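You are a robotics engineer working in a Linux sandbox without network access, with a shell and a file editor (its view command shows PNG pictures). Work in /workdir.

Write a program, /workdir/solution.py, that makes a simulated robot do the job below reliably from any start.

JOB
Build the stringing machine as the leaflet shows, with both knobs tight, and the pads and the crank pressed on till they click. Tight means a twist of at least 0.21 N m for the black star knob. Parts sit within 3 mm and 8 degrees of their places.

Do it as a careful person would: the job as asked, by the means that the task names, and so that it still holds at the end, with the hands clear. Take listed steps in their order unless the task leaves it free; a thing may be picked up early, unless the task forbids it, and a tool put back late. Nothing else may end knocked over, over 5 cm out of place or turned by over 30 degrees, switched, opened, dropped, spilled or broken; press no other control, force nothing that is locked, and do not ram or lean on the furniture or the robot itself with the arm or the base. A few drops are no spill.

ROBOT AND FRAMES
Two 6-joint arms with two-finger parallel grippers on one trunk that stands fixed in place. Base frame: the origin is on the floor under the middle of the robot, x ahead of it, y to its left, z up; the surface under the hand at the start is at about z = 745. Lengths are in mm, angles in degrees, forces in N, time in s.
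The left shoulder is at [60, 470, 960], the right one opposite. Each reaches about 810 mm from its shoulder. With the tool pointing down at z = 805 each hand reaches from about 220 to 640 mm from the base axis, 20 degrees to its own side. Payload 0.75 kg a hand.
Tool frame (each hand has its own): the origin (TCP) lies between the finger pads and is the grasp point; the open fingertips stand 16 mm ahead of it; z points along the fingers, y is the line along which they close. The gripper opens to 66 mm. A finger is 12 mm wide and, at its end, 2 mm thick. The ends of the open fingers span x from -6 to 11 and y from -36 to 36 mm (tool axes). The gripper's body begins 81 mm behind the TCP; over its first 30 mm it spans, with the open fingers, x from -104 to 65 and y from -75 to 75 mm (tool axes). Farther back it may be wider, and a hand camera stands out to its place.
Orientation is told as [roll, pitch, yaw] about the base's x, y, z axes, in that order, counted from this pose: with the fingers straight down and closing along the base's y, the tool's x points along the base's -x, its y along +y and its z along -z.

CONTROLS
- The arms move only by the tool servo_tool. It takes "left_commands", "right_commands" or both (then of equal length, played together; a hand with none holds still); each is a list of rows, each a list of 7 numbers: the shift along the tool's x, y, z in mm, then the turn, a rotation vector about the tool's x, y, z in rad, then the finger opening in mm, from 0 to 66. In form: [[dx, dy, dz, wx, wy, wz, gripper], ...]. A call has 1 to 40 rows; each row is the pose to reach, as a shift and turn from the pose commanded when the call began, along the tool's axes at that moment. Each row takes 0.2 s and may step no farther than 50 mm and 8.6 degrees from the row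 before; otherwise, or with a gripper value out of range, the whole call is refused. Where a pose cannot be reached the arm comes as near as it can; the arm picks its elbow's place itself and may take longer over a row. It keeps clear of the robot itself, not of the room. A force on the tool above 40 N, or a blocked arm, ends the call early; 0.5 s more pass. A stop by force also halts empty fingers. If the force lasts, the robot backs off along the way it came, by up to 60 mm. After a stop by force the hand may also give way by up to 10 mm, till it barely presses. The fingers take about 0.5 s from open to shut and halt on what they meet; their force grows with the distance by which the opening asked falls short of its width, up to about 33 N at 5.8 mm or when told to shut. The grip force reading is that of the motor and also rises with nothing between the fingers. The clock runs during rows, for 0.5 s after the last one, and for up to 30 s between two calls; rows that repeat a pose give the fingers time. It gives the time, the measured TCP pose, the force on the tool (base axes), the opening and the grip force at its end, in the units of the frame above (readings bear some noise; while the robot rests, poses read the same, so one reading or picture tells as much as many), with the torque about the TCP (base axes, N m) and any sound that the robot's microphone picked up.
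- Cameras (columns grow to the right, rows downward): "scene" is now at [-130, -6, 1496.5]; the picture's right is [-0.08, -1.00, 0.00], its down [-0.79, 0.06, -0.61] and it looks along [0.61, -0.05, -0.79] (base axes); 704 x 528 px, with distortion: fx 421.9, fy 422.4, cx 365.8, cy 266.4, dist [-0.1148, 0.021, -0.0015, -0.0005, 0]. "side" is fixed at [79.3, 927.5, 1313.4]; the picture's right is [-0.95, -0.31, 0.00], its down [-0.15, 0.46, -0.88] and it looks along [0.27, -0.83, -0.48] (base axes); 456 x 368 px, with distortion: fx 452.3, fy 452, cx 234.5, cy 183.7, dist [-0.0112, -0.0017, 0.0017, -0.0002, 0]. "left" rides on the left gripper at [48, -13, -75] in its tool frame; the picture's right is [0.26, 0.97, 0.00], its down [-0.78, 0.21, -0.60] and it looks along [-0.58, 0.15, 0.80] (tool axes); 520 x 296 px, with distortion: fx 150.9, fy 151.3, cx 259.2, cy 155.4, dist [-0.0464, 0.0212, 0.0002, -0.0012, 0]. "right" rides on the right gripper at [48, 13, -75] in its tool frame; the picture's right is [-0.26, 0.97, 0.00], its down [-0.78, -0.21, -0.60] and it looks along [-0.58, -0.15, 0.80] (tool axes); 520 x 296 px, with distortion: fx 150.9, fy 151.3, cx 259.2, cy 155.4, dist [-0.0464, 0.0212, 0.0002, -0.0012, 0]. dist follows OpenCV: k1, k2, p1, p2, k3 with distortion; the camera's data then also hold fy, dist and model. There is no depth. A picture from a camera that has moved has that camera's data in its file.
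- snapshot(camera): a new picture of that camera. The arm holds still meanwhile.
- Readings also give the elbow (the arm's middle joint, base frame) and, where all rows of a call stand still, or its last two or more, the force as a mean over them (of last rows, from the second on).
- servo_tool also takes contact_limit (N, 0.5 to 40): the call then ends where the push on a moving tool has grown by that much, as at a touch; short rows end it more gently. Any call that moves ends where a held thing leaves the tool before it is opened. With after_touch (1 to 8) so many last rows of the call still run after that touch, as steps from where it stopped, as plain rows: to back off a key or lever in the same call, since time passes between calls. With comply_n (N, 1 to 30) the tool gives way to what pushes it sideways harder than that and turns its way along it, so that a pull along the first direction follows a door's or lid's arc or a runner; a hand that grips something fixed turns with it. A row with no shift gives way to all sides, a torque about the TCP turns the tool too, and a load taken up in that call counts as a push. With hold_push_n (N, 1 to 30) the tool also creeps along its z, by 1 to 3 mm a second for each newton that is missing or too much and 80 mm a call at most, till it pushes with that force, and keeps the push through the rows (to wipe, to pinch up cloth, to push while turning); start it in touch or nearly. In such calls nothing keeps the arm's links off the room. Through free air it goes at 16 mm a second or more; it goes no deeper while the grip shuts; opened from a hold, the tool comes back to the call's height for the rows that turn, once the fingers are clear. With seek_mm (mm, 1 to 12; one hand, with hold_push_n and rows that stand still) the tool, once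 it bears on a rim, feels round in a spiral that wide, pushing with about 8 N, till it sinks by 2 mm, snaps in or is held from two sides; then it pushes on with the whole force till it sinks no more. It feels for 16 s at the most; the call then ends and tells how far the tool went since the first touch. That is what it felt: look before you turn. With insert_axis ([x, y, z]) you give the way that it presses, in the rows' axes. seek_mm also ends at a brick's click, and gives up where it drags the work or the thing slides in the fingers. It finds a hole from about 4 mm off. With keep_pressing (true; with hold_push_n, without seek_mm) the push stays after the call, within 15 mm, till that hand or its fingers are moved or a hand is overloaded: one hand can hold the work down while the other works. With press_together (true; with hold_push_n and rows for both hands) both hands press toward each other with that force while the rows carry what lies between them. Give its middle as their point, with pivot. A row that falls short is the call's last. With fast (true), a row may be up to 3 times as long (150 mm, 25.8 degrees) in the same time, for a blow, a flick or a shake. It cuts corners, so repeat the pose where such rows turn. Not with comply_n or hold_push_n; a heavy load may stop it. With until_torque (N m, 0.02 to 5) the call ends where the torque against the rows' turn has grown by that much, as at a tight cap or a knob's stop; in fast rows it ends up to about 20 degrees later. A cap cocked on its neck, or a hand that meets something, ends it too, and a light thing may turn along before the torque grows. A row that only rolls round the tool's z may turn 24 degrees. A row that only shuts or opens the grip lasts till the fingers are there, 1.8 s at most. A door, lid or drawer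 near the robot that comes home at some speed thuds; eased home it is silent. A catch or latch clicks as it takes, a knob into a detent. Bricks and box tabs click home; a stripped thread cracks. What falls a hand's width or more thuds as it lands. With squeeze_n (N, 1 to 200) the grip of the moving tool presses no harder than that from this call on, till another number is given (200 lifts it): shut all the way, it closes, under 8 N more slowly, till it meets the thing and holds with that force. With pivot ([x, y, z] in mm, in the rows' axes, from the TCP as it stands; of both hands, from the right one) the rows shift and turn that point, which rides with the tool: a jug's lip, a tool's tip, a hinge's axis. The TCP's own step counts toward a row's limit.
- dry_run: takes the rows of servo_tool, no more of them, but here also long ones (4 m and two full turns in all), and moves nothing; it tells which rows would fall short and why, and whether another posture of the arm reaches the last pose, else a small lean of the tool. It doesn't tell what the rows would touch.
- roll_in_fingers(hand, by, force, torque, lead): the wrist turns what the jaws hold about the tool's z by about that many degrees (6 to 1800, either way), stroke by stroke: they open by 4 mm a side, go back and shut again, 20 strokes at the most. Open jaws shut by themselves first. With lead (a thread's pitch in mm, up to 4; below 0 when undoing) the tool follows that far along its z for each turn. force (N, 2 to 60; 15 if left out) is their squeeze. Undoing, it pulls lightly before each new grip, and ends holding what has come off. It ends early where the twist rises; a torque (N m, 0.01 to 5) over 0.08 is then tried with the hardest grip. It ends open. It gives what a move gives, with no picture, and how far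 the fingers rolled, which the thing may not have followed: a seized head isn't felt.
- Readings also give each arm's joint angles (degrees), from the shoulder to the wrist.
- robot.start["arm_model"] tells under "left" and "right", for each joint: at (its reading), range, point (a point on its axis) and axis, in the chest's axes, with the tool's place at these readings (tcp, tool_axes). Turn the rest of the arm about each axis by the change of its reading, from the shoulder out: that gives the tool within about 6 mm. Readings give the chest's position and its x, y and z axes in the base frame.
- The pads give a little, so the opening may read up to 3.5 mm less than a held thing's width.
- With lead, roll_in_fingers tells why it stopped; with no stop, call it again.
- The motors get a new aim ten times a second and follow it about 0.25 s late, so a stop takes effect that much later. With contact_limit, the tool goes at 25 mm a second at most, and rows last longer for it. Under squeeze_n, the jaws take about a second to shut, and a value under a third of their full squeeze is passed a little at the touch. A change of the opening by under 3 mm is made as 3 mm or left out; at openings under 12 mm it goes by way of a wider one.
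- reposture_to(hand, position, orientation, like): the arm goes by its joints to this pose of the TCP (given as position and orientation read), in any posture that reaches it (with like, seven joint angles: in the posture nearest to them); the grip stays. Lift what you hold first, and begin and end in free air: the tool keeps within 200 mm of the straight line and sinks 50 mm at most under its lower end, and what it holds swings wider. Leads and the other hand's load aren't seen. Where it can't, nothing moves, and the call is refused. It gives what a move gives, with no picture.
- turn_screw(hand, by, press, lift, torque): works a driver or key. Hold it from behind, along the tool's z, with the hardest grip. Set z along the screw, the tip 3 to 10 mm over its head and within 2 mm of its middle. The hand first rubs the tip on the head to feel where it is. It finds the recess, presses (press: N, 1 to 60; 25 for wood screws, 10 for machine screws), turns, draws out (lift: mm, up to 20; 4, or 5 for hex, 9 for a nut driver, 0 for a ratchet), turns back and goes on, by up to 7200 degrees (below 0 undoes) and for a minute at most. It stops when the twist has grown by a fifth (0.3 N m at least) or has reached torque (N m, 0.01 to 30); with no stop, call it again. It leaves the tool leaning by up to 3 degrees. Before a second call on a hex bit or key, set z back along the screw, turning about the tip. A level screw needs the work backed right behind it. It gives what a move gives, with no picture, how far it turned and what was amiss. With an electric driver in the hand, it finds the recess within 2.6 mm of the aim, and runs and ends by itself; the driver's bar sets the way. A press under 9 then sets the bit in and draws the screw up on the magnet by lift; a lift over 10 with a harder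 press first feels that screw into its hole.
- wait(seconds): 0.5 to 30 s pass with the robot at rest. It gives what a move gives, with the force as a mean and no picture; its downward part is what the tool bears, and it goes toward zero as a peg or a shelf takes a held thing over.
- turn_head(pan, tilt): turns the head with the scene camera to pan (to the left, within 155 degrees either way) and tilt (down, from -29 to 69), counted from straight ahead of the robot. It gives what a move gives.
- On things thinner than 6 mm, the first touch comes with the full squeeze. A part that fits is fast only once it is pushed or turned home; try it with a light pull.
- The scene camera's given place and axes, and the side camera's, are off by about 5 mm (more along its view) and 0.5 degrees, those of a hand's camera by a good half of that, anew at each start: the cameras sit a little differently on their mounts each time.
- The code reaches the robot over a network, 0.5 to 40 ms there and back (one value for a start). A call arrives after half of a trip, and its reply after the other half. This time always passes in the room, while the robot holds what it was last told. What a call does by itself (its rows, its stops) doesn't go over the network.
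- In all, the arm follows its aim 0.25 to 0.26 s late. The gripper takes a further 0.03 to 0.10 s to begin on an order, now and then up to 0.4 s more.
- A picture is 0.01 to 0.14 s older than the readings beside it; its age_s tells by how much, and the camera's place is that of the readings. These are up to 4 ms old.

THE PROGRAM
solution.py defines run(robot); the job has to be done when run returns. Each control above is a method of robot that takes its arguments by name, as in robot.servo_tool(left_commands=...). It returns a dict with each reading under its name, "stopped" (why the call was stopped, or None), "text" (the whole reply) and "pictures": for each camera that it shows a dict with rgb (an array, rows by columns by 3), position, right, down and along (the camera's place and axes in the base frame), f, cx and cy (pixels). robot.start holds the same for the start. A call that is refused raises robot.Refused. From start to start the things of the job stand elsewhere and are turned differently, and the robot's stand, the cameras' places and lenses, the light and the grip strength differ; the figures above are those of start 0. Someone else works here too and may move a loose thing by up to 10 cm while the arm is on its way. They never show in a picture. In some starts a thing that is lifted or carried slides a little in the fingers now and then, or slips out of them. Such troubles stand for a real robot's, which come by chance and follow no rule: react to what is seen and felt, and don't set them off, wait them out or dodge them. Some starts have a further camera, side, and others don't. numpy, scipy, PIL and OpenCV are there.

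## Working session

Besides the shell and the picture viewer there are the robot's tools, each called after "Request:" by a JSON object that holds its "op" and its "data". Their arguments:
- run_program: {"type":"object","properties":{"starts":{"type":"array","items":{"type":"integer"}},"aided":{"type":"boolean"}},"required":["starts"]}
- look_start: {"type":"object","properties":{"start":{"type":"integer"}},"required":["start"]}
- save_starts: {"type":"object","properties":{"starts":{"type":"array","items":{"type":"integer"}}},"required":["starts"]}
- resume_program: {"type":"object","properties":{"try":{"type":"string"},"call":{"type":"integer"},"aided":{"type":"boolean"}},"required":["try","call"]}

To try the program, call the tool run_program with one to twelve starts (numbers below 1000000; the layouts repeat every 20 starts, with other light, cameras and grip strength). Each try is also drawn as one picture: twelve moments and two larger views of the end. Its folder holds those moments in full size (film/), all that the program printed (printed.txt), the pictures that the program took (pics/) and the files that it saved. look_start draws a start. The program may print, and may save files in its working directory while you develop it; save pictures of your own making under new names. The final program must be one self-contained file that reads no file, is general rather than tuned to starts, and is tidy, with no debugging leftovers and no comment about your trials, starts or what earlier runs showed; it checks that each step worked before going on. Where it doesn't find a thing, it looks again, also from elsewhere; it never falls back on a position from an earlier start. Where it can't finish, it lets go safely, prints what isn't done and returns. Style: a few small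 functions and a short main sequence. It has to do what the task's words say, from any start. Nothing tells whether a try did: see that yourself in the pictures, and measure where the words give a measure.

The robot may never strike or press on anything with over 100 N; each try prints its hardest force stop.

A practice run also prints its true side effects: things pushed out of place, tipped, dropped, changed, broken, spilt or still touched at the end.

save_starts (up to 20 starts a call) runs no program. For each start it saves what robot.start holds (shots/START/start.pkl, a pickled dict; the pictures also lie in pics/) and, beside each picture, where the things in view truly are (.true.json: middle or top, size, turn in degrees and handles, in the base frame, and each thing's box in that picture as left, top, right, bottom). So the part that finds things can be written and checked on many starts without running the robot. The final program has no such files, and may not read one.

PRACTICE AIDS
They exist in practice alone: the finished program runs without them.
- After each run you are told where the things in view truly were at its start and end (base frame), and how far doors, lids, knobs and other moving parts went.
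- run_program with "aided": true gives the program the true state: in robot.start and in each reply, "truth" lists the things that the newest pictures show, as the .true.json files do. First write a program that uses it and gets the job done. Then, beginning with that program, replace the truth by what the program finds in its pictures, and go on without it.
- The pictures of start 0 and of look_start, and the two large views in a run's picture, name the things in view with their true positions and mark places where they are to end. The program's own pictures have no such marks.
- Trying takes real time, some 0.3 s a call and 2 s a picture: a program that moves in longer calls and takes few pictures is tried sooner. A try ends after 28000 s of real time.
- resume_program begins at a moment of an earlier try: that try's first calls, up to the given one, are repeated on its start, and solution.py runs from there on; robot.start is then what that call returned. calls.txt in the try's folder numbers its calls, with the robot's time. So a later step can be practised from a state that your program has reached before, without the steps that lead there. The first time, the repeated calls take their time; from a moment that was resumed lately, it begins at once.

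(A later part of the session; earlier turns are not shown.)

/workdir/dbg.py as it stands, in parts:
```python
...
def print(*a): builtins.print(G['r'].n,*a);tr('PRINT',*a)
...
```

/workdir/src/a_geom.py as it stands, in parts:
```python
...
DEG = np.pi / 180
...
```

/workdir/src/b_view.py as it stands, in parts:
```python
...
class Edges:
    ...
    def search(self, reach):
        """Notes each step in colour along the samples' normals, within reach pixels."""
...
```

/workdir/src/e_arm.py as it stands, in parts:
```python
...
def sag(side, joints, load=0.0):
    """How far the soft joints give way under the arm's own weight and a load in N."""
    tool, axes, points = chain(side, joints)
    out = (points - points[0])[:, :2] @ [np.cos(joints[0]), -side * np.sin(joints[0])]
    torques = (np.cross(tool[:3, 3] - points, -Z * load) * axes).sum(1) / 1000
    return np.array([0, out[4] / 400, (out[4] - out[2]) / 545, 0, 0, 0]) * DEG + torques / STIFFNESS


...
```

```bash
cd /workdir; cat > st3.py <<'EOF'
# st3.py NNN: per kind, pecks per mount with true tilt / estimated swing at the first sight, and true offset relative to the next gauge
import re,glob,sys,collections,numpy as np
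R=collections.defaultdict(list)
for d in sorted(sum((glob.glob('runs/%s_*'%p) for p in sys.argv[1:]),[])):
    cur=[]
    for l in open(d+'/trace.txt'):
        m=re.search(r'take (\w+) (\w)\w+ True',l)
        if m: kind=m[1];cur=[]
        m=re.search(r'(peck|feel) moved \[(.*?)\]/(\d+) (?:T\[(.*?)\] y\S+ t(\d+))? ?bar \S+ lean (\d+)',l)
        if m: cur.append((m[1],float(m[2].split()[2]),int(m[3]),np.array(m[4].split(),float) if m[4] else np.zeros(3)*np.nan,int(m[5] or -1),int(m[6])))
        m=re.search(r'gauge (\w+) .*T\[(.*?)\]',l)
        if m and cur and m[1]==kind:
            o=np.array(m[2].split(),float);n=sum(c[0]=='peck' for c in cur);c=cur[0];e=c[3]-o
            s='%d'%n
            if c[4]>3 or c[2]>2: s+='(t%d/%d)'%(c[4],c[2])
            if abs(c[1])>2.2 or abs(e[2])>2.6: s+='(z%.0f,%.0f)'%(c[1],e[2])
            if n>4: s+='<%s l%d e%.0f,%.0f>'%(d[-2:],c[5],e[0],e[1])
            R[kind].append(s);cur=[]
for k,v in R.items(): print(k,*v)
EOF
python3 st3.py 036; cat > fr.py <<'EOF'
from rv import *
np.set_printoptions(precision=2,suppress=True,linewidth=200)
rows=[]
for d in sorted(glob.glob('runs/036_*')):
    k=pickle.load(open(d+'/views.pkl','rb'));last={}
    for n,side,act,adrift,load,aim,j,F,_ in k['calls']:
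        if act and side in last and not adrift and n-last[side][0]==1:
            rows.append((int(d[-2:]),side,load,j,aim-j+sag(side,j,load),j-last[side][1],sag(side,j,load),aim-last[side][2]))
        if act: last[side]=(n,j,aim)
S,side,load,J,lag,mv,sg,da=map(np.array,zip(*rows));lag/=DEG;mv/=DEG;sg/=DEG
for q in range(6):
    o='j%d '%(q+1)
    bins=((0,.7),(.7,1),(1,1.2),(1.2,1.5),(1.5,3)) if q==1 else ((0,.4),(.4,.5),(.5,.7),(.7,2)) if q==2 else ((-9,9),)
    for lo,hi in bins:
        m=(sg[:,q]>=lo)&(sg[:,q]<hi)
        up,dn=lag[m&(mv[:,q]>1.5),q],lag[m&(mv[:,q]<-1.5),q]
        if len(up)>3 and len(dn)>3: o+='| sag %.1f-%.1f fr %.2f mid %.2f sd %.2f %.2f n%d '%(lo,hi,(np.median(up)-np.median(dn))/2,(np.median(up)+np.median(dn))/2,up.std(),dn.std(),len(up)+len(dn))
    print(o)
for s in sorted(set(S)):
    print(s,[np.array([(np.median(lag[m&(mv[:,q]>1.5),q])-np.median(lag[m&(mv[:,q]<-1.5),q]))/2 for q in range(6)]) for sd in (1,-1) for m in [(S==s)&(side==sd)&(load==0)]])
EOF
python3 fr.py 2>/dev/null
```

```text
ring 1 2 2 2 1(z-0,-3) 2 2 1 1
bar 6<52 l19 e1,2> 3 1 2 3 1
pin 2 1 1 1 1 1
tower 1 1 1 1(z-4,2) 1 1 1 1 1(z-0,3) 1(z-1,3) 1 1
fork 1(z-1,-4) 1 1 1 1 1 1 1 1 1 1 1
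knob 1 1 1 5<53 l0 e3,1> 2 1 1 1 1 1 1 1
pad 1 1 1 1 3(z-6,2) 1 1 9<53 l20 e0,0> 6<54 l9 e-1,2> 1 1 2 1 3 12<55 l49 e2,-0> 5<55 l0 e1,0> 1 1 2 2
wheel 1 1 1 1 1(z-2,3)
drum 1 1 1 1 1
crank 1 1 3 2 1
j1 | sag -9.0-9.0 fr 0.30 mid -0.02 sd 0.20 0.22 n817 
j2 | sag 0.0-0.7 fr 0.39 mid 0.15 sd 1.85 0.34 n135 | sag 0.7-1.0 fr 0.54 mid 0.10 sd 0.64 0.44 n317 | sag 1.0-1.2 fr 0.72 mid 0.03 sd 0.27 0.57 n210 | sag 1.2-1.5 fr 0.78 mid 0.05 sd 0.20 0.88 n546 | sag 1.5-3.0 fr 1.05 mid 0.10 sd 0.16 0.77 n32 
j3 | sag 0.0-0.4 fr 0.26 mid 0.03 sd 0.31 0.26 n48 | sag 0.4-0.5 fr 0.41 mid 0.00 sd 0.29 0.27 n97 | sag 0.5-0.7 fr 0.38 mid -0.03 sd 0.50 0.40 n908 | sag 0.7-2.0 fr 0.15 mid -0.01 sd 0.40 0.55 n78 
j4 | sag -9.0-9.0 fr 0.11 mid 0.03 sd 0.31 0.23 n788 
j5 | sag -9.0-9.0 fr 0.08 mid -0.05 sd 0.40 0.58 n1584 
j6 | sag -9.0-9.0 fr 0.36 mid -0.03 sd 0.29 0.28 n1200 
44 [array([0.43, 0.69, 0.74,  nan,  nan, 0.64]), array([0.24, 0.88, 0.3 , 0.06, 0.06, 0.26])]
52 [array([0.26, 0.74, 0.41, 0.08, 0.09, 0.35]), array([0.37, 0.69, 0.42, 0.11, 0.02, 0.4 ])]
53 [array([0.28, 0.62, 0.36, 0.1 , 0.11, 0.33]), array([0.26, 0.65, 0.41, 0.07, 0.07, 0.42])]
54 [array([0.32, 0.7 , 0.44, 0.16, 0.11, 0.39]), array([0.42, 0.65, 0.42, 0.07, 0.1 , 0.44])]
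55 [array([0.23, 0.68, 0.36, 0.2 , 0.11, 0.37]), array([0.33, 0.63, 0.18, 0.14, 0.01, 0.33])]
56 [array([ 0.24,  0.42,  0.24, -0.  ,  0.02,  0.46]), array([0.03, 0.96, 0.65, 0.44, 0.52, 0.37])]
57 [array([0.3 , 0.64, 0.45, 0.11, 0.12, 0.2 ]), array([0.28, 0.45, 0.28, 0.07, 0.13, 0.33])]
58 [array([0.31, 0.67, 0.54, 0.03, 0.18, 0.26]), array([ 0.33,  0.58,  0.48, -0.11,  0.18,   nan])]
59 [array([0.21, 0.65, 0.22, 0.01, 0.05, 0.23]), array([0.2 , 0.55, 0.35, 0.16, 0.09, 0.42])]
```

```bash
cd /workdir; cat > pk.py <<'EOF'
# pk.py RUN lo hi : short trace
import re,sys
for l in open('runs/%s/trace.txt'%sys.argv[1]):
    m=re.match(r'(\d+)/\d+ +(.*)',l)
    if m and int(sys.argv[2])<=int(m[1])<=int(sys.argv[3]) and 'bear' not in l:
        s=re.sub(r' +',' ',m[2]).replace('[ ','[').replace('. ',' ').replace('.]',']').replace('-0 ','0 ').replace('the force on the tool passed its limit at 40 N (the readings are from after the stop); ','40N').replace('moved ','')
        print(m[1],s[:int(sys.argv[4]) if len(sys.argv)>4 else 170])
EOF
python3 pk.py 036_start59 700 900 | head -36; grep -n "===== pad" runs/036_start55/trace.txt runs/036_start53/trace.txt | cut -c10-40 | tr '\n' ' '
```

```text
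703 take pad left True merit 0.64 lean 33 open 36 gap 16.9 [395.4 321.6 762.1]
709 feel [0 0.2 -0.4]/0 T[1.2 4.1 -1.7] y-39 t173 bar -1.3 lean 49 set [0.1 1 ] end [1.6 -0.3] lv 13 1.3
716 peck [0.1 0.3 -0.4]/0 T[0.8 4.2 -0.8] y-40 t173 bar -1.8 lean 49 set [0.1 0.4] end [2.3 -0.9] lv 13 1.2
724 peck [0.1 0.2 -0.4]/0 T[0.5 3.7 0.1] y-40 t173 bar -2.0 lean 49 set [0.2 -0.4] end [2.3 -1.5] lv 14 -0.4
731 peck [0.1 0.3 -0.4]/0 T[-0.6 4.2 -1.5] y-40 t173 bar -2.2 lean 49 set [-0.3 0.4] end [1.8 -0.4] lv 15 -1.3
739 peck [0 0.2 -0.4]/0 T[1 4.5 -0.9] y-41 t173 bar -2.2 lean 49 set [0 0.6] end [2.5 -1.2] lv 14 -0.9
747 peck [0 1.1 -1 ]/5 T[1.1 3.9 0.4] y-41 t173 bar -2.1 lean 55 set [-0.1 -0.3] end [1.5 -1.6] lv 14 -1.4
757 peck [0 0.2 -0.5]/0 T[1.7 4.2 -0.2] y-41 t178 bar -2.2 lean 49 set [-0.1 -0.5] end [0.6 -1.8] lv 14 -0.8
765 peck [0.1 0.9 -1 ]/5 T[1.3 3.6 0.8] y-40 t173 bar -2.2 lean 55 set [-0.3 0.4] end [2 -1.3] lv 14 -1.7
774 peck [0.1 0.2 -0.4]/0 T[1.2 4.3 -0.8] y-41 t178 bar -2.2 lean 49 set [0.7 0.2] end [3 -1.9] lv 14 -1.0
782 peck [0 1.1 -0.9]/5 T[1.2 4.5 0.6] y-40 t173 bar -2.3 lean 55 set [-0.1 0 ] end [0.4 -2.1] lv 14 -1.5
790 peck [0.1 0.2 -0.4]/0 T[1.1 3.6 -0.6] y-40 t178 bar -2.3 lean 49 set [-0.1 -0.3] end [2.2 -1 ] lv 14 -0.9
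798 peck [-0.1 1.2 -0.9]/5 T[1 4.5 0 ] y-40 t172 bar -2.4 lean 54 set [0.5 -0.6] end [1.1 -2.6] lv 15 -1.2
805 peck [0.1 0.2 -0.4]/0 T[0.5 4.4 -1.4] y-40 t178 bar -2.4 lean 49 set [0.3 -0.6] end [1.7 -2 ] lv 14 -0.4
813 peck [0 0.9 -1 ]/5 T[0.4 4.6 -0.1] y-40 t173 bar -2.3 lean 55 set [-0.7 -0.1] end [1.5 -3.1] lv 14 -1.2
822 peck [0 0.2 -0.5]/0 T[1 4.4 -0.4] y-40 t178 bar -2.3 lean 49 set [-0.1 -0.1] end [1.3 -1.5] lv 14 -0.6
833 peck [0.1 1.2 -0.9]/5 T[0.3 4.6 -0.4] y-40 t173 bar -2.2 lean 55 set [0.5 -0.2] end [1.8 -2.6] lv 14 -1.6
840 peck [0.1 0.2 -0.4]/0 T[0.3 3.7 -0.3] y-39 t178 bar -2.3 lean 49 set [-0.3 0.2] end [1.7 -1.9] lv 14 -0.9
841 PRINT trying again: the pad doesn't go on
854 put [-0.1 0.3 1.1]/0 T[-0.2 1 1.2] y69 t83 bar -0.1 [359.1 357.3 762.9] [0.9 -0.5 0 ]
858 gauge fork 0.7 [-0.1 0.2 0 0 0 0.1] m 0.62 T[0.7 1.3 0.3] y-92 t0
866 inspect pad 0.68 True [368.1 350.4 762.9] [-0.9 0.5 0 ] T[-0.5 1.4 0.1] y61 t90
883 take pad left True merit 0.72 lean 33 open 36 gap 16.7 [368 349.5 762.9]
891 feel [-0.2 -0.2 1.1]/0 T[2.3 2 -0.2] y-132 t1 bar -1.6 lean 60 set [0.2 -0.4] end [1 -2.3] lv 13 1.2
start55/trace.txt:80:692/1847 = start55/trace.txt:95:766/2042 = start55/trace.txt:112:865/2291  start55/trace.txt:138:1037/2633 start53/trace.txt:126:971/2742  start53/trace.txt:143:1037/2900 start53/trace.txt:158:1116/3119 start53/trace.txt:169:1169/3259 
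```

```bash
cd /workdir && ls src && wc -l src/*.py && cat src/e_arm.py src/g_world.py
```

```text
a_geom.py
b_view.py
c_kin.py
d_shapes.py
e_arm.py
f_base.py
g_world.py
h_kinds.py
h_search.py
i_plan.py
j_steps.py
k_hands.py
l_build.py
  186 src/a_geom.py
  202 src/b_view.py
   53 src/c_kin.py
   61 src/d_shapes.py
  186 src/e_arm.py
  127 src/f_base.py
  187 src/g_world.py
   77 src/h_kinds.py
  193 src/h_search.py
  227 src/i_plan.py
   56 src/j_steps.py
  187 src/k_hands.py
  295 src/l_build.py
 2037 total


# ---------------------------------------------------------------- an arm that learns its own errors

OPEN = 66.0
FRICTION = np.array([0.3, 0.55, 0.4, 0.15, 0.15, 0.25]) * DEG
STIFFNESS = np.array([75, 220, 210, 55, 92, 55])
ERROR_SPREADS = np.r_[[2.5 * DEG] * 6, 9, 9, 7, [0.5 * DEG] * 3, [2.5] * 3, [0.4 * DEG] * 3]


class Setback(Exception):
    """A step did not work out and has to be tried anew."""


def sag(side, joints, load=0.0):
    """How far the soft joints give way under the arm's own weight and a load in N."""
    tool, axes, points = chain(side, joints)
    out = (points - points[0])[:, :2] @ [np.cos(joints[0]), -side * np.sin(joints[0])]
    torques = (np.cross(tool[:3, 3] - points, -Z * load) * axes).sum(1) / 1000
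    return np.array([0, out[4] / 400, (out[4] - out[2]) / 545, 0, 0, 0]) * DEG + torques / STIFFNESS


class Arm:
    """One arm. Tool poses are true ones, in the frame in which the table and the machine's base are placed.

    errors holds the joints' offsets, the step of the arm's foot and the step of the camera on its mount.
    """

    def __init__(self, robot, name):
        self.robot, self.name, self.side = robot, name, 1 if name == "left" else -1
        self.errors = np.zeros(18)
        self.opening, self.way, self.trim = OPEN, np.ones(6), np.zeros(6)
        self.held, self.as_taken, self.in_hand, self.width, self.load, self.other = None, None, None, 0.0, 0.0, None
        self.pressing, self.adrift, self.clicked = 0.0, False, False
        self.note(robot.start)
        self.aim = self.joints
        camera = chain(self.side, self.joints)[0] @ camera_mount(self.side)
        self.picture_offset = np.array(robot.start["pictures"][name]["position"]) - camera[:3, 3]

    def note(self, reply):
        self.reply = reply
        self.joints = joints_for(self.side, pose_as_read(self.reading("position"), self.reading("orientation")))
        self.gap = self.reading("finger_gap")
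        self.clicked |= bool(re.search("heard:.*(snap|click)", reply["text"]))

    def reading(self, what):
        return self.reply[f"{self.name}_{what}"]

    def foot(self):
        place = pose(shoulder(self.side))
        return nudged(place, self.errors[6:12]) @ inverse(place)

    def mount(self):
        return nudged(camera_mount(self.side), self.errors[12:])

    def tool(self, joints=None):
        return self.foot() @ chain(self.side, (self.joints if joints is None else joints) + self.errors[:6])[0]

    def joints_to(self, tool):
        return joints_for(self.side, inverse(self.foot()) @ tool) - self.errors[:6]

    def camera_steps(self, joints):
        """The camera's pose, and its step (6 x 18) for each of the errors."""
        tool = self.tool(joints)
        camera = tool @ self.mount()
        foot = levered(camera[:3, 3] - shoulder(self.side))
        turns = joint_steps(self.side, joints + self.errors[:6], camera[:3, 3] - self.errors[6:9])
        return camera, np.c_[turns, foot, np.kron(np.eye(2), tool[:3, :3])]

    def look(self):
        view = View(self.robot.snapshot(camera=self.name)["pictures"][self.name])
        view.joints = joints_for(self.side, shifted(view.told, -self.picture_offset) @ inverse(camera_mount(self.side)))
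        view.gap = self.gap
        self.place_view(view)
        return view

    def place_view(self, view, rest=np.zeros(6)):
        """Sets the view's pose by what the arm has learnt, but for the step in rest."""
        view.tool = self.tool(view.joints)
        view.guess, view.sure = view.tool @ self.mount(), sureness(0.4, 0.12)
        view.pose = nudged(view.guess, rest)
        view.blockers = [Body(FINGERS[s], view.tool @ pose((0, s * view.gap / 2, 0)), margin=2.5) for s in (1, -1)]

    def correct(self, step, views):
        self.errors = self.errors + step
        for view in views:
            self.place_view(view, gap_between(view.pose, view.guess))

    def send(self, aims, **options):
        """Commands the joint angles in aims one after the other, with rows put in where a step is too long."""
        path = [self.aim]
        for aim in aims:
            step = gap_between(chain(self.side, aim)[0], chain(self.side, path[-1])[0])
            count = int(max(np.linalg.norm(step[:3]) / 44, np.linalg.norm(step[3:]) / (8 * DEG))) + 1
            path += list(np.linspace(path[-1], aim, count + 1)[1:])
        for first in range(1, len(path), 40):
            stopped = self.play(path[first:first + 40], options)
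            if stopped:
                break
        if self.held and self.gap < self.width - 6:
            name, self.held, self.load = self.held.kind.name, None, 0.0
            raise Setback(f"the {name} slipped out of the {self.name} hand")
        return not stopped

    def play(self, aims, options):
        """One call of servo_tool. A stop takes the commands of both arms back to where the arms are."""
        steps = [inverse(chain(self.side, self.aim)[0]) @ chain(self.side, aim)[0] for aim in aims]
        rows = [[*map(float, np.r_[step[:3, 3], spin_of(step), self.opening])] for step in steps]
        reply = self.robot.servo_tool(**{f"{self.name}_commands": rows}, **options)
        self.aim = aims[-1]
        for arm in (self, self.other):
            arm.note(reply)
            if reply["stopped"] or (arm is self and "hold_push_n" in options):
                arm.aim, arm.trim, arm.adrift = arm.joints - sag(arm.side, arm.joints, arm.load), np.zeros(6), True
        if reply["stopped"] and self.other.pressing and not self.pressing:
            self.other.bear_down(self.other.pressing)
            self.note(reply)
        return reply["stopped"]

    def aims_for(self, path):
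        """Commands that lead the joints along the path in spite of sag and friction."""
        aims, last = [], self.joints
        for joints in path:
            moving = abs(joints - last) > 0.2 * DEG
            self.way, last = np.where(moving, np.sign(joints - last), self.way), np.where(moving, joints, last)
            aims.append(joints - sag(self.side, joints, self.load) + self.trim + FRICTION * self.way)
        return aims

    def follow(self, corners, pace=1.0):
        """Goes through the joint angles in corners, gently at both ends. False if it was stopped."""
        corners = np.array([self.joints, *corners])
        lengths = [max(abs(b - a).max() / (6 * DEG), abs(b - a).sum() / (7 * DEG),
                       np.linalg.norm(gap_between(self.tool(b), self.tool(a))[:3]) / 32, 1e-3)
                   for a, b in zip(corners, corners[1:])]
        marks = np.r_[0, np.cumsum(lengths)] / pace
        count = int(np.ceil(marks[-1])) + 2
        speeds = np.minimum(1, np.minimum(np.arange(count) + 1, count - np.arange(count)) / 2.5)
        times = np.cumsum(speeds) / speeds.sum() * marks[-1]
        return self.send(self.aims_for(np.array([np.interp(times, marks, column) for column in corners.T]).T))

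    def slide_to(self, tool, pace=0.4):
        """Moves the tool in a straight line."""
        here = self.tool()
        step = gap_between(tool, here)
        count = int(np.linalg.norm(step[:3]) / 25) + 1
        return self.follow([self.joints_to(nudged(here, step * (k + 1) / count)) for k in range(count)], pace)

    def settle(self, tool, within=1.0):
        """Backs off a little and comes again from above till the tool rests at the pose. Tells if it got near."""
        goal = self.joints_to(tool)
        way = np.where(goal - self.joints_to(shifted(tool, Z * 10)) < -0.05 * DEG, -1, 1)
        for count, gain in enumerate((0, 0.7, 0.5, 0.4, 0.3, 0.3, 0.3, 0.3, 0.3)):
            if self.miss(tool) < within * (1 + count / 10):
                break
            error = goal - self.joints
            self.trim = self.trim + error * np.where((abs(error) > 0.6 * DEG) & (gain > 0), 0.8, gain)
            self.send(self.aims_for([goal - way * DEG * back for back in (0.7, 0.7, 0.45, 0.2, 0.0)]))
        return self.miss(tool) < 2.5

    def miss(self, tool):
        """How far the tool is off the pose, counting mostly what lies sideways."""
        return np.linalg.norm(gap_between(self.tool(), tool) * [1, 1, 0.3, 35, 35, 35])

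    def above(self, tool):
        """How far the tool is over the pose."""
        return self.tool()[2, 3] - tool[2, 3]

    def jump_to(self, joints):
        """Goes by the joints in free air, which also makes the commanded pose known again."""
        self.aim, self.trim, self.adrift = joints - sag(self.side, joints, self.load), np.zeros(6), False
        tool = chain(self.side, self.aim)[0]
        turns = Rotation.from_matrix(tool[:3, :3] @ POINTING_DOWN).as_euler("xyz", degrees=True)
        self.note(self.robot.reposture_to(hand=self.name, position=tool[:3, 3].tolist(), orientation=turns.tolist(),
                                          like=np.insert(self.aim / DEG, 2, 0).tolist()))

    def fingers_to(self, opening):
        self.opening = opening
        self.send([self.aim] * 2)

    def bear_down(self, force):
        """From a touch, builds up a straight downward push with the spring of the joints."""
        steps = [sag(self.side, self.joints, share * force) - sag(self.side, self.joints) for share in (0.2, 0.45, 0.7, 0.9, 1, 1)]
        return self.send([self.aim + step for step in steps])

    def seek(self, force, width=4):
        return self.send([self.aim] * 3, hold_push_n=force, seek_mm=width, insert_axis=(-self.tool()[2, :3]).tolist())


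# ---------------------------------------------------------------- the workplace and moves through it


def hand_at(tool, opening):
    return [Body(HOUSING, tool)] + [Body(FINGERS[s], tool @ pose((0, s * opening / 2, 0))) for s in (1, -1)]


class World:
    """The arms, the fixed things, and the parts as far as they have been seen."""

    def __init__(self, robot):
        self.robot, self.arms = robot, [Arm(robot, "left"), Arm(robot, "right")]
        self.base, self.boards, self.furniture, self.loose, self.built = None, [], [], [], []
        self.other_hand, self.last_seen = [], None
        self.arms[0].other, self.arms[1].other = self.arms[::-1]

    def things(self, without=()):
        return [b for b in (self.base, *self.boards, *self.loose, *self.built) if b not in without]

    def nearer_arm(self, spot):
        return min(self.arms, key=lambda arm: np.linalg.norm(spot - shoulder(arm.side)))

    def lacking(self, kind):
        return kind.count - sum(part.kind is kind for part in self.loose + self.built)

    def missing(self):
        return [kind for kind in KINDS.values() if self.lacking(kind) and len(kind.grips.poses)]

    def ground(self, points):
        """The height of the table, the board or the base under each point."""
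        heights = np.full(len(points), TABLE)
        for body in (*self.boards, self.base):
            slab, local = body.shape.hulls[0], carry(inverse(body.pose), points)
            heights[((local > slab.min(0)) & (local < slab.max(0)))[:, :2].all(1)] = TABLE + slab[:, 2].max()
        return heights

    def room(self, bodies, without=(), within=25.0):
        """The least gap between the bodies and everything else."""
        lowest = min(carry(body.pose, body.shape.corners)[:, 2].min() for body in bodies)
        return clearance(bodies, self.things(without) + self.furniture + self.other_hand, min(within, lowest - TABLE))

    def moving_with(self, arm, tool):
        return hand_at(tool, arm.opening) + ([Body(arm.held.shape, tool @ arm.in_hand)] if arm.held else [])

    def raised(self, arm, joints, by):
        """The joint angles with the wrist swung up about the shoulder."""
        angle = by / np.linalg.norm(chain(arm.side, joints)[2][4] - shoulder(arm.side))
        lifted = joints + np.array([0, -angle, 0, 0, angle * np.cos(joints[3]), 0])
        return np.clip(lifted, JOINT_RANGE[0] + 7 * DEG, JOINT_RANGE[1] - 7 * DEG)

    def route_room(self, arm, corners, enough):
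        least = enough
        for a, b in zip(corners, corners[1:]):
            count = int(abs(b - a).sum() / (5 * DEG)) + 2
            for k in range(1, count):
                least = self.room(self.moving_with(arm, arm.tool(a + (b - a) * k / count)), (), least)
        return least

    def travel(self, arm, goal):
        """Takes the arm to the joint angles in goal by the lowest route that keeps clear."""
        if not arm.other.pressing:
            self.park(arm.other)
        if arm.adrift:
            arm.jump_to(arm.joints)
        ends = [self.room(self.moving_with(arm, arm.tool(joints)), (), 28) for joints in (arm.joints, goal)]
        best = None
        for height in (0, 930, 980, 1040, 1100, 1170):
            corners = [self.raised(arm, joints, height - arm.tool(joints)[2, 3])
                       for joints in (arm.joints, goal) if arm.tool(joints)[2, 3] < height] + [goal]
            room = self.route_room(arm, [arm.joints, *corners], min(ends))
            if best is None or room > best[0] + 1:
                best = room, corners
            if room >= min(ends) - 1:
                break
        if best[0] < min(ends[0] - 2, 3):
            raise Setback(f"the {arm.name} arm has no clear way")
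        if not arm.follow(best[1], 0.7 if arm.held else 1.0):
            raise Setback(f"the {arm.name} arm was stopped on its way")
        if abs(arm.joints - goal).max() > 2.5 * DEG:
            arm.jump_to(goal)

    def park(self, arm):
        if abs(arm.joints - parked(arm.side)).max() > 10 * DEG:
            if arm.adrift:
                arm.jump_to(arm.joints)
            arm.follow([self.raised(arm, arm.joints, max(0.0, 1010 - arm.tool()[2, 3])), parked(arm.side)], 0.7 if arm.held else 1.0)

    def look_at(self, arm, spot, distance=170, earlier=(), wanted=None, without=()):
        """Takes a hand picture of the spot, along the wanted sight or from another side than the earlier views."""
        others = [unit(spot - view.pose[:3, 3]) for view in earlier]
        choices = []
        for out, aside, roll, far in itertools.product(range(-30, 61, 15), (-36, -18, 0, 18, 36), range(-150, 151, 50), (0, 50)):
            tool = looking(arm, spot, hand_axes(arm, spot, out, aside, roll), distance + far)
            joints = in_reach(arm, tool)
            if joints is not None:
                eye = carry(tool, camera_mount(arm.side)[:3, 3])
                sight = unit(spot - eye)
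                cost = abs(joints - arm.joints).max() * 0.3 + far / 60 + 4 * max(0, 0.8 + sight[2])
                cost += sum(12 * max(0, sight @ other - 0.78) for other in others)
                choices.append((cost + (0 if wanted is None else 12 * (1 - sight @ wanted)), joints, tool, eye))
        screens = [b for b in self.things(without) + self.furniture + self.other_hand
                   if b.shape.distance(carry(inverse(b.pose), [spot]), 12) >= 12]
        for _, joints, tool, eye in sorted(choices, key=lambda choice: choice[0]):
            blocked = any(b.shape.hides(carry(inverse(b.pose), eye), carry(inverse(b.pose), [spot]), 4)[0] for b in screens)
            if not blocked and self.room(self.moving_with(arm, tool)) > 18:
                self.travel(arm, joints)
                return arm.look()
        raise Setback(f"the {arm.name} hand can't look at {spot.round()}")

    def look_round(self, part, sights=(None, None)):
        """Close pictures of a part from several sides."""
        arm, views = self.nearer_arm(part.middle()), []
        arm.opening = OPEN
        for wanted in sights:
            with contextlib.suppress(Setback):
                views.append(self.look_at(arm, part.middle(), 150 + min(part.shape.radius, 80), views, wanted, [part]))
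        return views

    def measure(self, views, without=(), held=()):
        """Sets the views and the built parts right by each other."""
        for view in views:
            view.sure = sureness(0.7, 0.15)
            view.blockers += self.other_hand
        fit(views, self.things([*self.loose, *without]), [*self.loose, *without, *held], (4, 2.5, 1.5))

    def cover(self, spots, views=()):
        """Adds hand pictures to the views till each spot has been seen twice from near by."""
        views = list(views)
        for arm in self.arms:
            open_spots = spots[(spots[:, 1] - self.base.pose[1, 3] + 40) * arm.side > 0]
            while True:
                open_spots = open_spots[sum((view.shows(open_spots) for view in views), np.zeros(len(open_spots))) < 2]
                if not len(open_spots):
                    break
                near = np.linalg.norm(open_spots[:, None] - open_spots, axis=2) < 90
                best = np.argmax(near.sum(1) - np.linalg.norm(open_spots - arm.tool()[:3, 3], axis=1) / 100)
                with contextlib.suppress(Setback):
                    views.append(self.look_at(arm, open_spots[best], 250, wanted=-Z))
                open_spots = np.delete(open_spots, best, 0)
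        return views

    def scene(self, pan=0):
        """A picture from the head with the arms out of the way, set right by the base and the boards."""
        self.robot.turn_head(pan=pan, tilt=52)
        view = View(self.robot.snapshot(camera="scene")["pictures"]["scene"])
        if self.base:
            view.sure, view.blockers = sureness(5, 0.5), self.furniture[:1]
            fit([view], [self.base, *self.boards], (), (5, 3, 2, 1.5))
        return view

    def get_bearings(self):
        """Finds the base and the boards and calibrates both arms. Gives the pictures taken."""
        for arm in self.arms:
            arm.jump_to(parked(arm.side))
        for pan in (0, 15, -15, 30, -30):
            view = self.scene(pan)
            self.base = find_base(view)
            if self.base:
                break
        else:
            raise Setback("the machine's base is not to be seen")
        self.boards = find_boards(view, self.base)
        views = []
        for arm in self.arms:
            taken = []
            for turn in (0, 25, -25):
                taken += calibration_views(arm, self.base, turn)
                self.park(arm)
                if calibrate(arm, taken, self.base, self.boards):
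                    break
            else:
                raise Setback(f"the {arm.name} camera's pictures don't fit the base")
            views += taken
        for board in self.boards:
            board.sure = None
        foot = (self.arms[0].errors[6:9] + self.arms[1].errors[6:9]) / 2
        self.furniture = [Body(PLATE, pose(foot)), Body(LEAFLET, self.base.pose)]
        return views


def table_spots(world, deck=False, spacing=50):
    """Spots over the boards, the table round them and, if asked, the machine's deck, where parts may lie."""
    spots = carry(world.base.pose, [(x, y, 15) for x in range(-440, 580, spacing) for y in range(-270, 200, spacing)
                                    if x < -165 or x > 275 or y < (150 if deck else -70)])
    return spots[spots[:, 0] > world.furniture[0].pose[0, 3] + 205]
```

```bash
cd /workdir && cat src/j_steps.py src/k_hands.py
```

```text
# ---------------------------------------------------------------- the leaflet

PITCH = 1.25
SEATED = 2.6
TIGHT = 0.62  # N m as read, of which up to 0.2 are the joints' friction


class Step:
    """A part's place on the base or on an earlier step's part.

    entries are the heights over its seat at which it meets a tip or a shoulder; play is how far it can turn there.
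    locks is the step whose part it keeps from turning.
    """

    def __init__(self, kind, on, at, entries, play=0.5, locks=None):
        self.kind, self.on, self.at, self.entries, self.play, self.locks = KINDS[kind], on, at, entries, play, locks
        self.clicks, self.screws = kind in ("pad", "crank"), kind == "knob"
        self.part, self.fast, self.done = None, False, False

    def parent(self, world):
        return self.on.part if self.on else world.base

    def seat(self, world):
        return self.parent(world).pose @ self.at

    def hold(self, world, part, offset):
        """Counts the part as built, at an offset from its seat."""
        self.part, part.parent, part.guess = part, self.parent(world), self.at @ offset
        part.pose = self.seat(world) @ offset
        part.sure = sureness([0.5, 0.5, 0.05], [0.05, 0.05, self.play])
        world.built.append(part)

    def take_back(self, world):
        """Counts the part as a loose one again."""
        part, self.part = self.part, None
        part.parent, part.sure, part.even, part.inspected = None, None, False, True
        world.built.remove(part)
        world.loose.append(part)

    def side(self, world):
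        """The side of the arm that has to do it while the other holds the bar down; 0 if that needs no holding."""
        return np.sign(self.seat(world)[1, 3] - world.base.pose[1, 3]) if self.on else 0


def leaflet():
    bar = Step("bar", None, flat(0, 0, DECK + 12), (24,), 1.5)
    forks = [Step("fork", bar, flat(x, 0, 59, np.pi * (x > 0)), (23, 8), 3) for x in (-POST, POST)]
    return [Step("ring", None, flat(0, 0, DECK), (36,)), bar, Step("pin", None, flat(*BUSH, DECK + 3.7), (22, 8.3), locks=bar),
            *(Step("tower", bar, flat(x, 0, 14), (68, 53), 3) for x in (-POST, POST)), *forks,
            *(Step("knob", bar, flat(fork.at[0, 3], 0, 68.2), (14,), 8, fork) for fork in forks),
            *(Step("pad", fork, flat(*pin, 9.2), (13,)) for fork in forks[::-1] for pin in FORK_PINS),
            Step("wheel", None, flat(*SPINDLE, DECK + 46), (54, 43.5)),
            Step("drum", None, flat(*SPINDLE, DECK + 56.2), (44, 33)),
            Step("crank", None, flat(*SPINDLE, DECK + 90), (10,), 3)]


# ---------------------------------------------------------------- taking and setting down


def search(world, spots, views=(), floors=FLOORS):
    find_parts(world, world.cover(spots, views), spots, floors)


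def search_for_missing(world):
    """Looks for missing parts round the place where one was last seen, and then all over the table."""
    spots = table_spots(world, True)
    apart = np.linalg.norm((spots - world.last_seen)[:, :2], axis=1)
    left = spots[:, 1] > world.base.pose[1, 3]
    nearer = left == (world.last_seen[1] > world.base.pose[1, 3])
    for chosen in (apart < 130, apart < 260, nearer, ~nearer):
        if world.missing() and chosen.any():
            search(world, spots[chosen])


def inspect(world, part):
    """Refits a loose part to close pictures, those of a lying pad along its bore; forgets it if it isn't there."""
    bore = part.pose[:3, 2]
    sights = (unit(bore - 0.7 * Z), unit(-bore - 0.7 * Z), -Z) if part.kind.name == "pad" and abs(bore[2]) < 0.7 else [None] * 3
    views = world.look_round(part, sights)
    world.loose.remove(part)
    world.last_seen = part.middle()
    seen = improved(world, part, views) if views else part
    if seen.merit < 0.4:
        raise Setback(f"the {part.kind.name} is no longer where it was")
    part.pose, part.merit, part.even, part.inspected = seen.pose, seen.merit, seen.even, True
    world.loose.append(part)


def sight(world, arm, doubt):
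    """Measures how the part lies in the hand. Gives the step from where the arm takes its tool to be to where it is.

    The part counts as swung round in the fingers only if that fits the picture better by the share in doubt.
    """
    shape, view = arm.held.shape, arm.look()
    world.measure([view], held=[Body(shape, view.tool @ arm.in_hand, margin=3)])
    for finger in view.blockers[:2]:
        finger.margin = 0.5
    tool = view.pose @ inverse(arm.mount())
    axes, tries = np.kron(np.eye(2), tool[:3, :3]), []
    firm = axes @ sureness([0.65, 0.5, 0.4], [0.4, 0.8, 0.7]) @ axes.T
    firm = np.linalg.inv(np.linalg.inv(firm) + np.diag([0, 0, 1, 0, 0, 0]))
    slack = axes @ sureness([2, 0.6, 2], [0.6, 5, 0.7]) @ axes.T
    starts = [(slid, 0, firm, 0.04 * (slid > 0) + slid / 200) for slid in (0, 3, 6, 9)]
    starts += [(slid, swung, slack, doubt + slid / 200) for slid in (0, 5) for swung in (0, -10, 10)]
    for slid, swung, sure, handicap in starts:
        at = tool @ pose(Z * 10, spin(Y * swung * DEG)) @ pose(-Z * 10) @ arm.as_taken
        body = Body(shape, shifted(at, -Z * slid), sure)
        fit([view], [body], (), (2.5, 1.5) if sure is firm else (4, 2.5, 1.5), still=True)
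        tries.append((np.divide(*agreement([view], [body])) - handicap, body.pose))
    arm.in_hand = inverse(tool) @ max(tries, key=lambda t: t[0])[1]
    return tool @ inverse(view.tool)


def take(world, arm, source, index):
    """Takes and lifts a loose part. False if a look from above asks for a closer look and a new plan."""
    part, grip, width = source.part, source.grips.poses[index[2]], source.grips.widths[index[2]]
    part.pose, arm.opening = source.poses[index[1]], source.openings[index]
    world.travel(arm, arm.joints_to(backed_off(part.pose @ grip, 60)))
    view = arm.look()
    seen = Part(part.kind, part.pose)
    seen.sure = sureness([2, 2, 0.05], [0.05, 0.05, 3]) if part.even else sureness(1, 2)
    fit([view], [seen], world.things([part]), (3, 2, 1.5), still=True)
    world.loose.remove(part)
    there = merit(world, seen, [view])
    world.loose.append(part)
    if there < (0.15 if part.inspected else 0.4):
        part.inspected, part.merit = False, 0.0
        return False
    part.pose, world.last_seen = seen.pose, seen.middle()
    tool = part.pose @ grip
    start = backed_off(tool, np.clip(carry(part.pose, part.shape.corners)[:, 2].max() - tool[2, 3] + 22, 10, 30))
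    world.loose.remove(part)
    arm.slide_to(start)
    arm.settle(start, 1.2)
    if not arm.slide_to(tool, 0.25) or arm.above(tool) > 3.5:
        raise Setback(f"the fingers didn't get down to the {part.kind.name}")
    arm.fingers_to(0)
    if not width - 6.5 < arm.gap < width + 4.5:
        raise Setback(f"the fingers closed to {arm.gap:.0f} mm on the {part.kind.name}")
    off = gap_between(inverse(arm.tool()) @ part.pose, inverse(grip))
    arm.held, arm.in_hand, arm.width = part, nudged(inverse(grip), off * [1, 0, 1, 0, 1, 0]), arm.gap
    arm.as_taken, arm.load = arm.in_hand, 7.0 if part.kind.name == "bar" else 0.0
    arm.slide_to(shifted(arm.tool(), Z * 55))
    return True


def hover(world, arm, place, height, doubt=0.2):
    """Brings the held part to a height over its place, which is a function as that place is measured anew.

    Gives the tool pose that has the part in its place.
    """
    world.travel(arm, arm.joints_to(shifted(place() @ inverse(arm.in_hand), Z * (height + 10))))
    world.last_seen = place()[:3, 3]
    tool = inverse(sight(world, arm, doubt)) @ place() @ inverse(arm.in_hand)
    if leeway(arm.joints_to(tool)) < -4 or world.room(hand_at(tool, arm.gap)[:1], (), 3) < 2:
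        raise Setback(f"the {arm.held.kind.name} has shifted too far in the hand")
    arm.slide_to(shifted(tool, Z * height))
    return tool


def let_go(world, arm, rise):
    part, arm.held, arm.load = arm.held, None, 0.0
    wide = min(arm.width + 20, OPEN)
    arm.fingers_to(wide if clearance(hand_at(arm.tool(), wide), world.loose, 4) > 3 else min(arm.width + 11, OPEN))
    arm.slide_to(backed_off(arm.tool(), rise))
    return part


def put(world, arm, at):
    tool = hover(world, arm, lambda: at, 24)
    arm.settle(shifted(tool, Z * 18), 1.5)
    arm.slide_to(shifted(tool, -Z * 1.5), 0.2)
    part = let_go(world, arm, 45)
    part.pose, part.merit, part.even, part.inspected = at, 0.0, True, False
    world.loose.append(part)


def put_aside(world, arm):
    """Sets what the hand holds on a free spot that suits the way it is held, or else back where it was taken."""
    grips = Grips(arm.held.shape, [(inverse(arm.in_hand), arm.width + 2, 0.0)], -np.inf)
    stops = stops_for(world, arm.held, arm.tool()[:3, 3], side=arm.side, grips=grips)
    for stop in sorted(stops, key=lambda stop: stop.costs.min()):
        with contextlib.suppress(Setback):
            return put(world, arm, stop.poses[stop.best()[1]])
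    return put(world, arm, arm.held.pose)


def fetch(world, kind, side, goal_for, help_out):
    """Takes a part of the kind in a grip that suits its goal, setting it down on the way where that is needed.

    help_out puts the other hand in its place by the goal. Gives the arm and the pose that the part is to have.
    """
    parts = sorted((part for part in world.loose if part.kind is kind), key=lambda part: -side * part.middle()[1])
    for _ in range(10):
        if not parts:
            break
        part = parts[0]
        if not (part.plain() or part.inspected):
            inspect(world, part)
        goal = goal_for(part)
        legs = next_leg(world, part, goal)[1]
        if not legs:
            parts.pop(0)
            continue
        source, target, hand, grip = legs[0]
        arm, at = world.arms[hand], target.poses[target.choice(hand, grip)[1]]
        index = source.choice(hand, grip)
        if target is goal and crowding(lifting(source.tools[index[1:]], 60), goal.beside) < 2:
            help_out()
        else:
            let_up(world)
        if take(world, arm, source, index):
            if target is goal:
                help_out()
                return arm, at
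            put(world, arm, at)
    raise Setback(f"no {kind.name} could be taken")


def touch(world, arm, tool):
    """Sets the shut fingertips down at the pose."""
    arm.opening = 0.0
    world.travel(arm, arm.joints_to(drawn_back(tool, 40)))
    arm.slide_to(shifted(tool, Z * 12))
    arm.settle(shifted(tool, Z * 7), 1.5)
    arm.slide_to(shifted(tool, -Z * 2), 0.2)


def hold_down(world, arm, tool):
    if tool is not None and not arm.pressing:
        touch(world, arm, tool)
        arm.pressing, world.other_hand = 18.0, hand_at(arm.tool(), 0)
        arm.bear_down(arm.pressing)


def let_up(world):
    for arm in world.arms:
        if arm.pressing:
            arm.slide_to(shifted(arm.tool(), Z * 12), 0.25)
            arm.pressing, world.other_hand = 0.0, []
            arm.slide_to(drawn_back(arm.tool(), 30))
```

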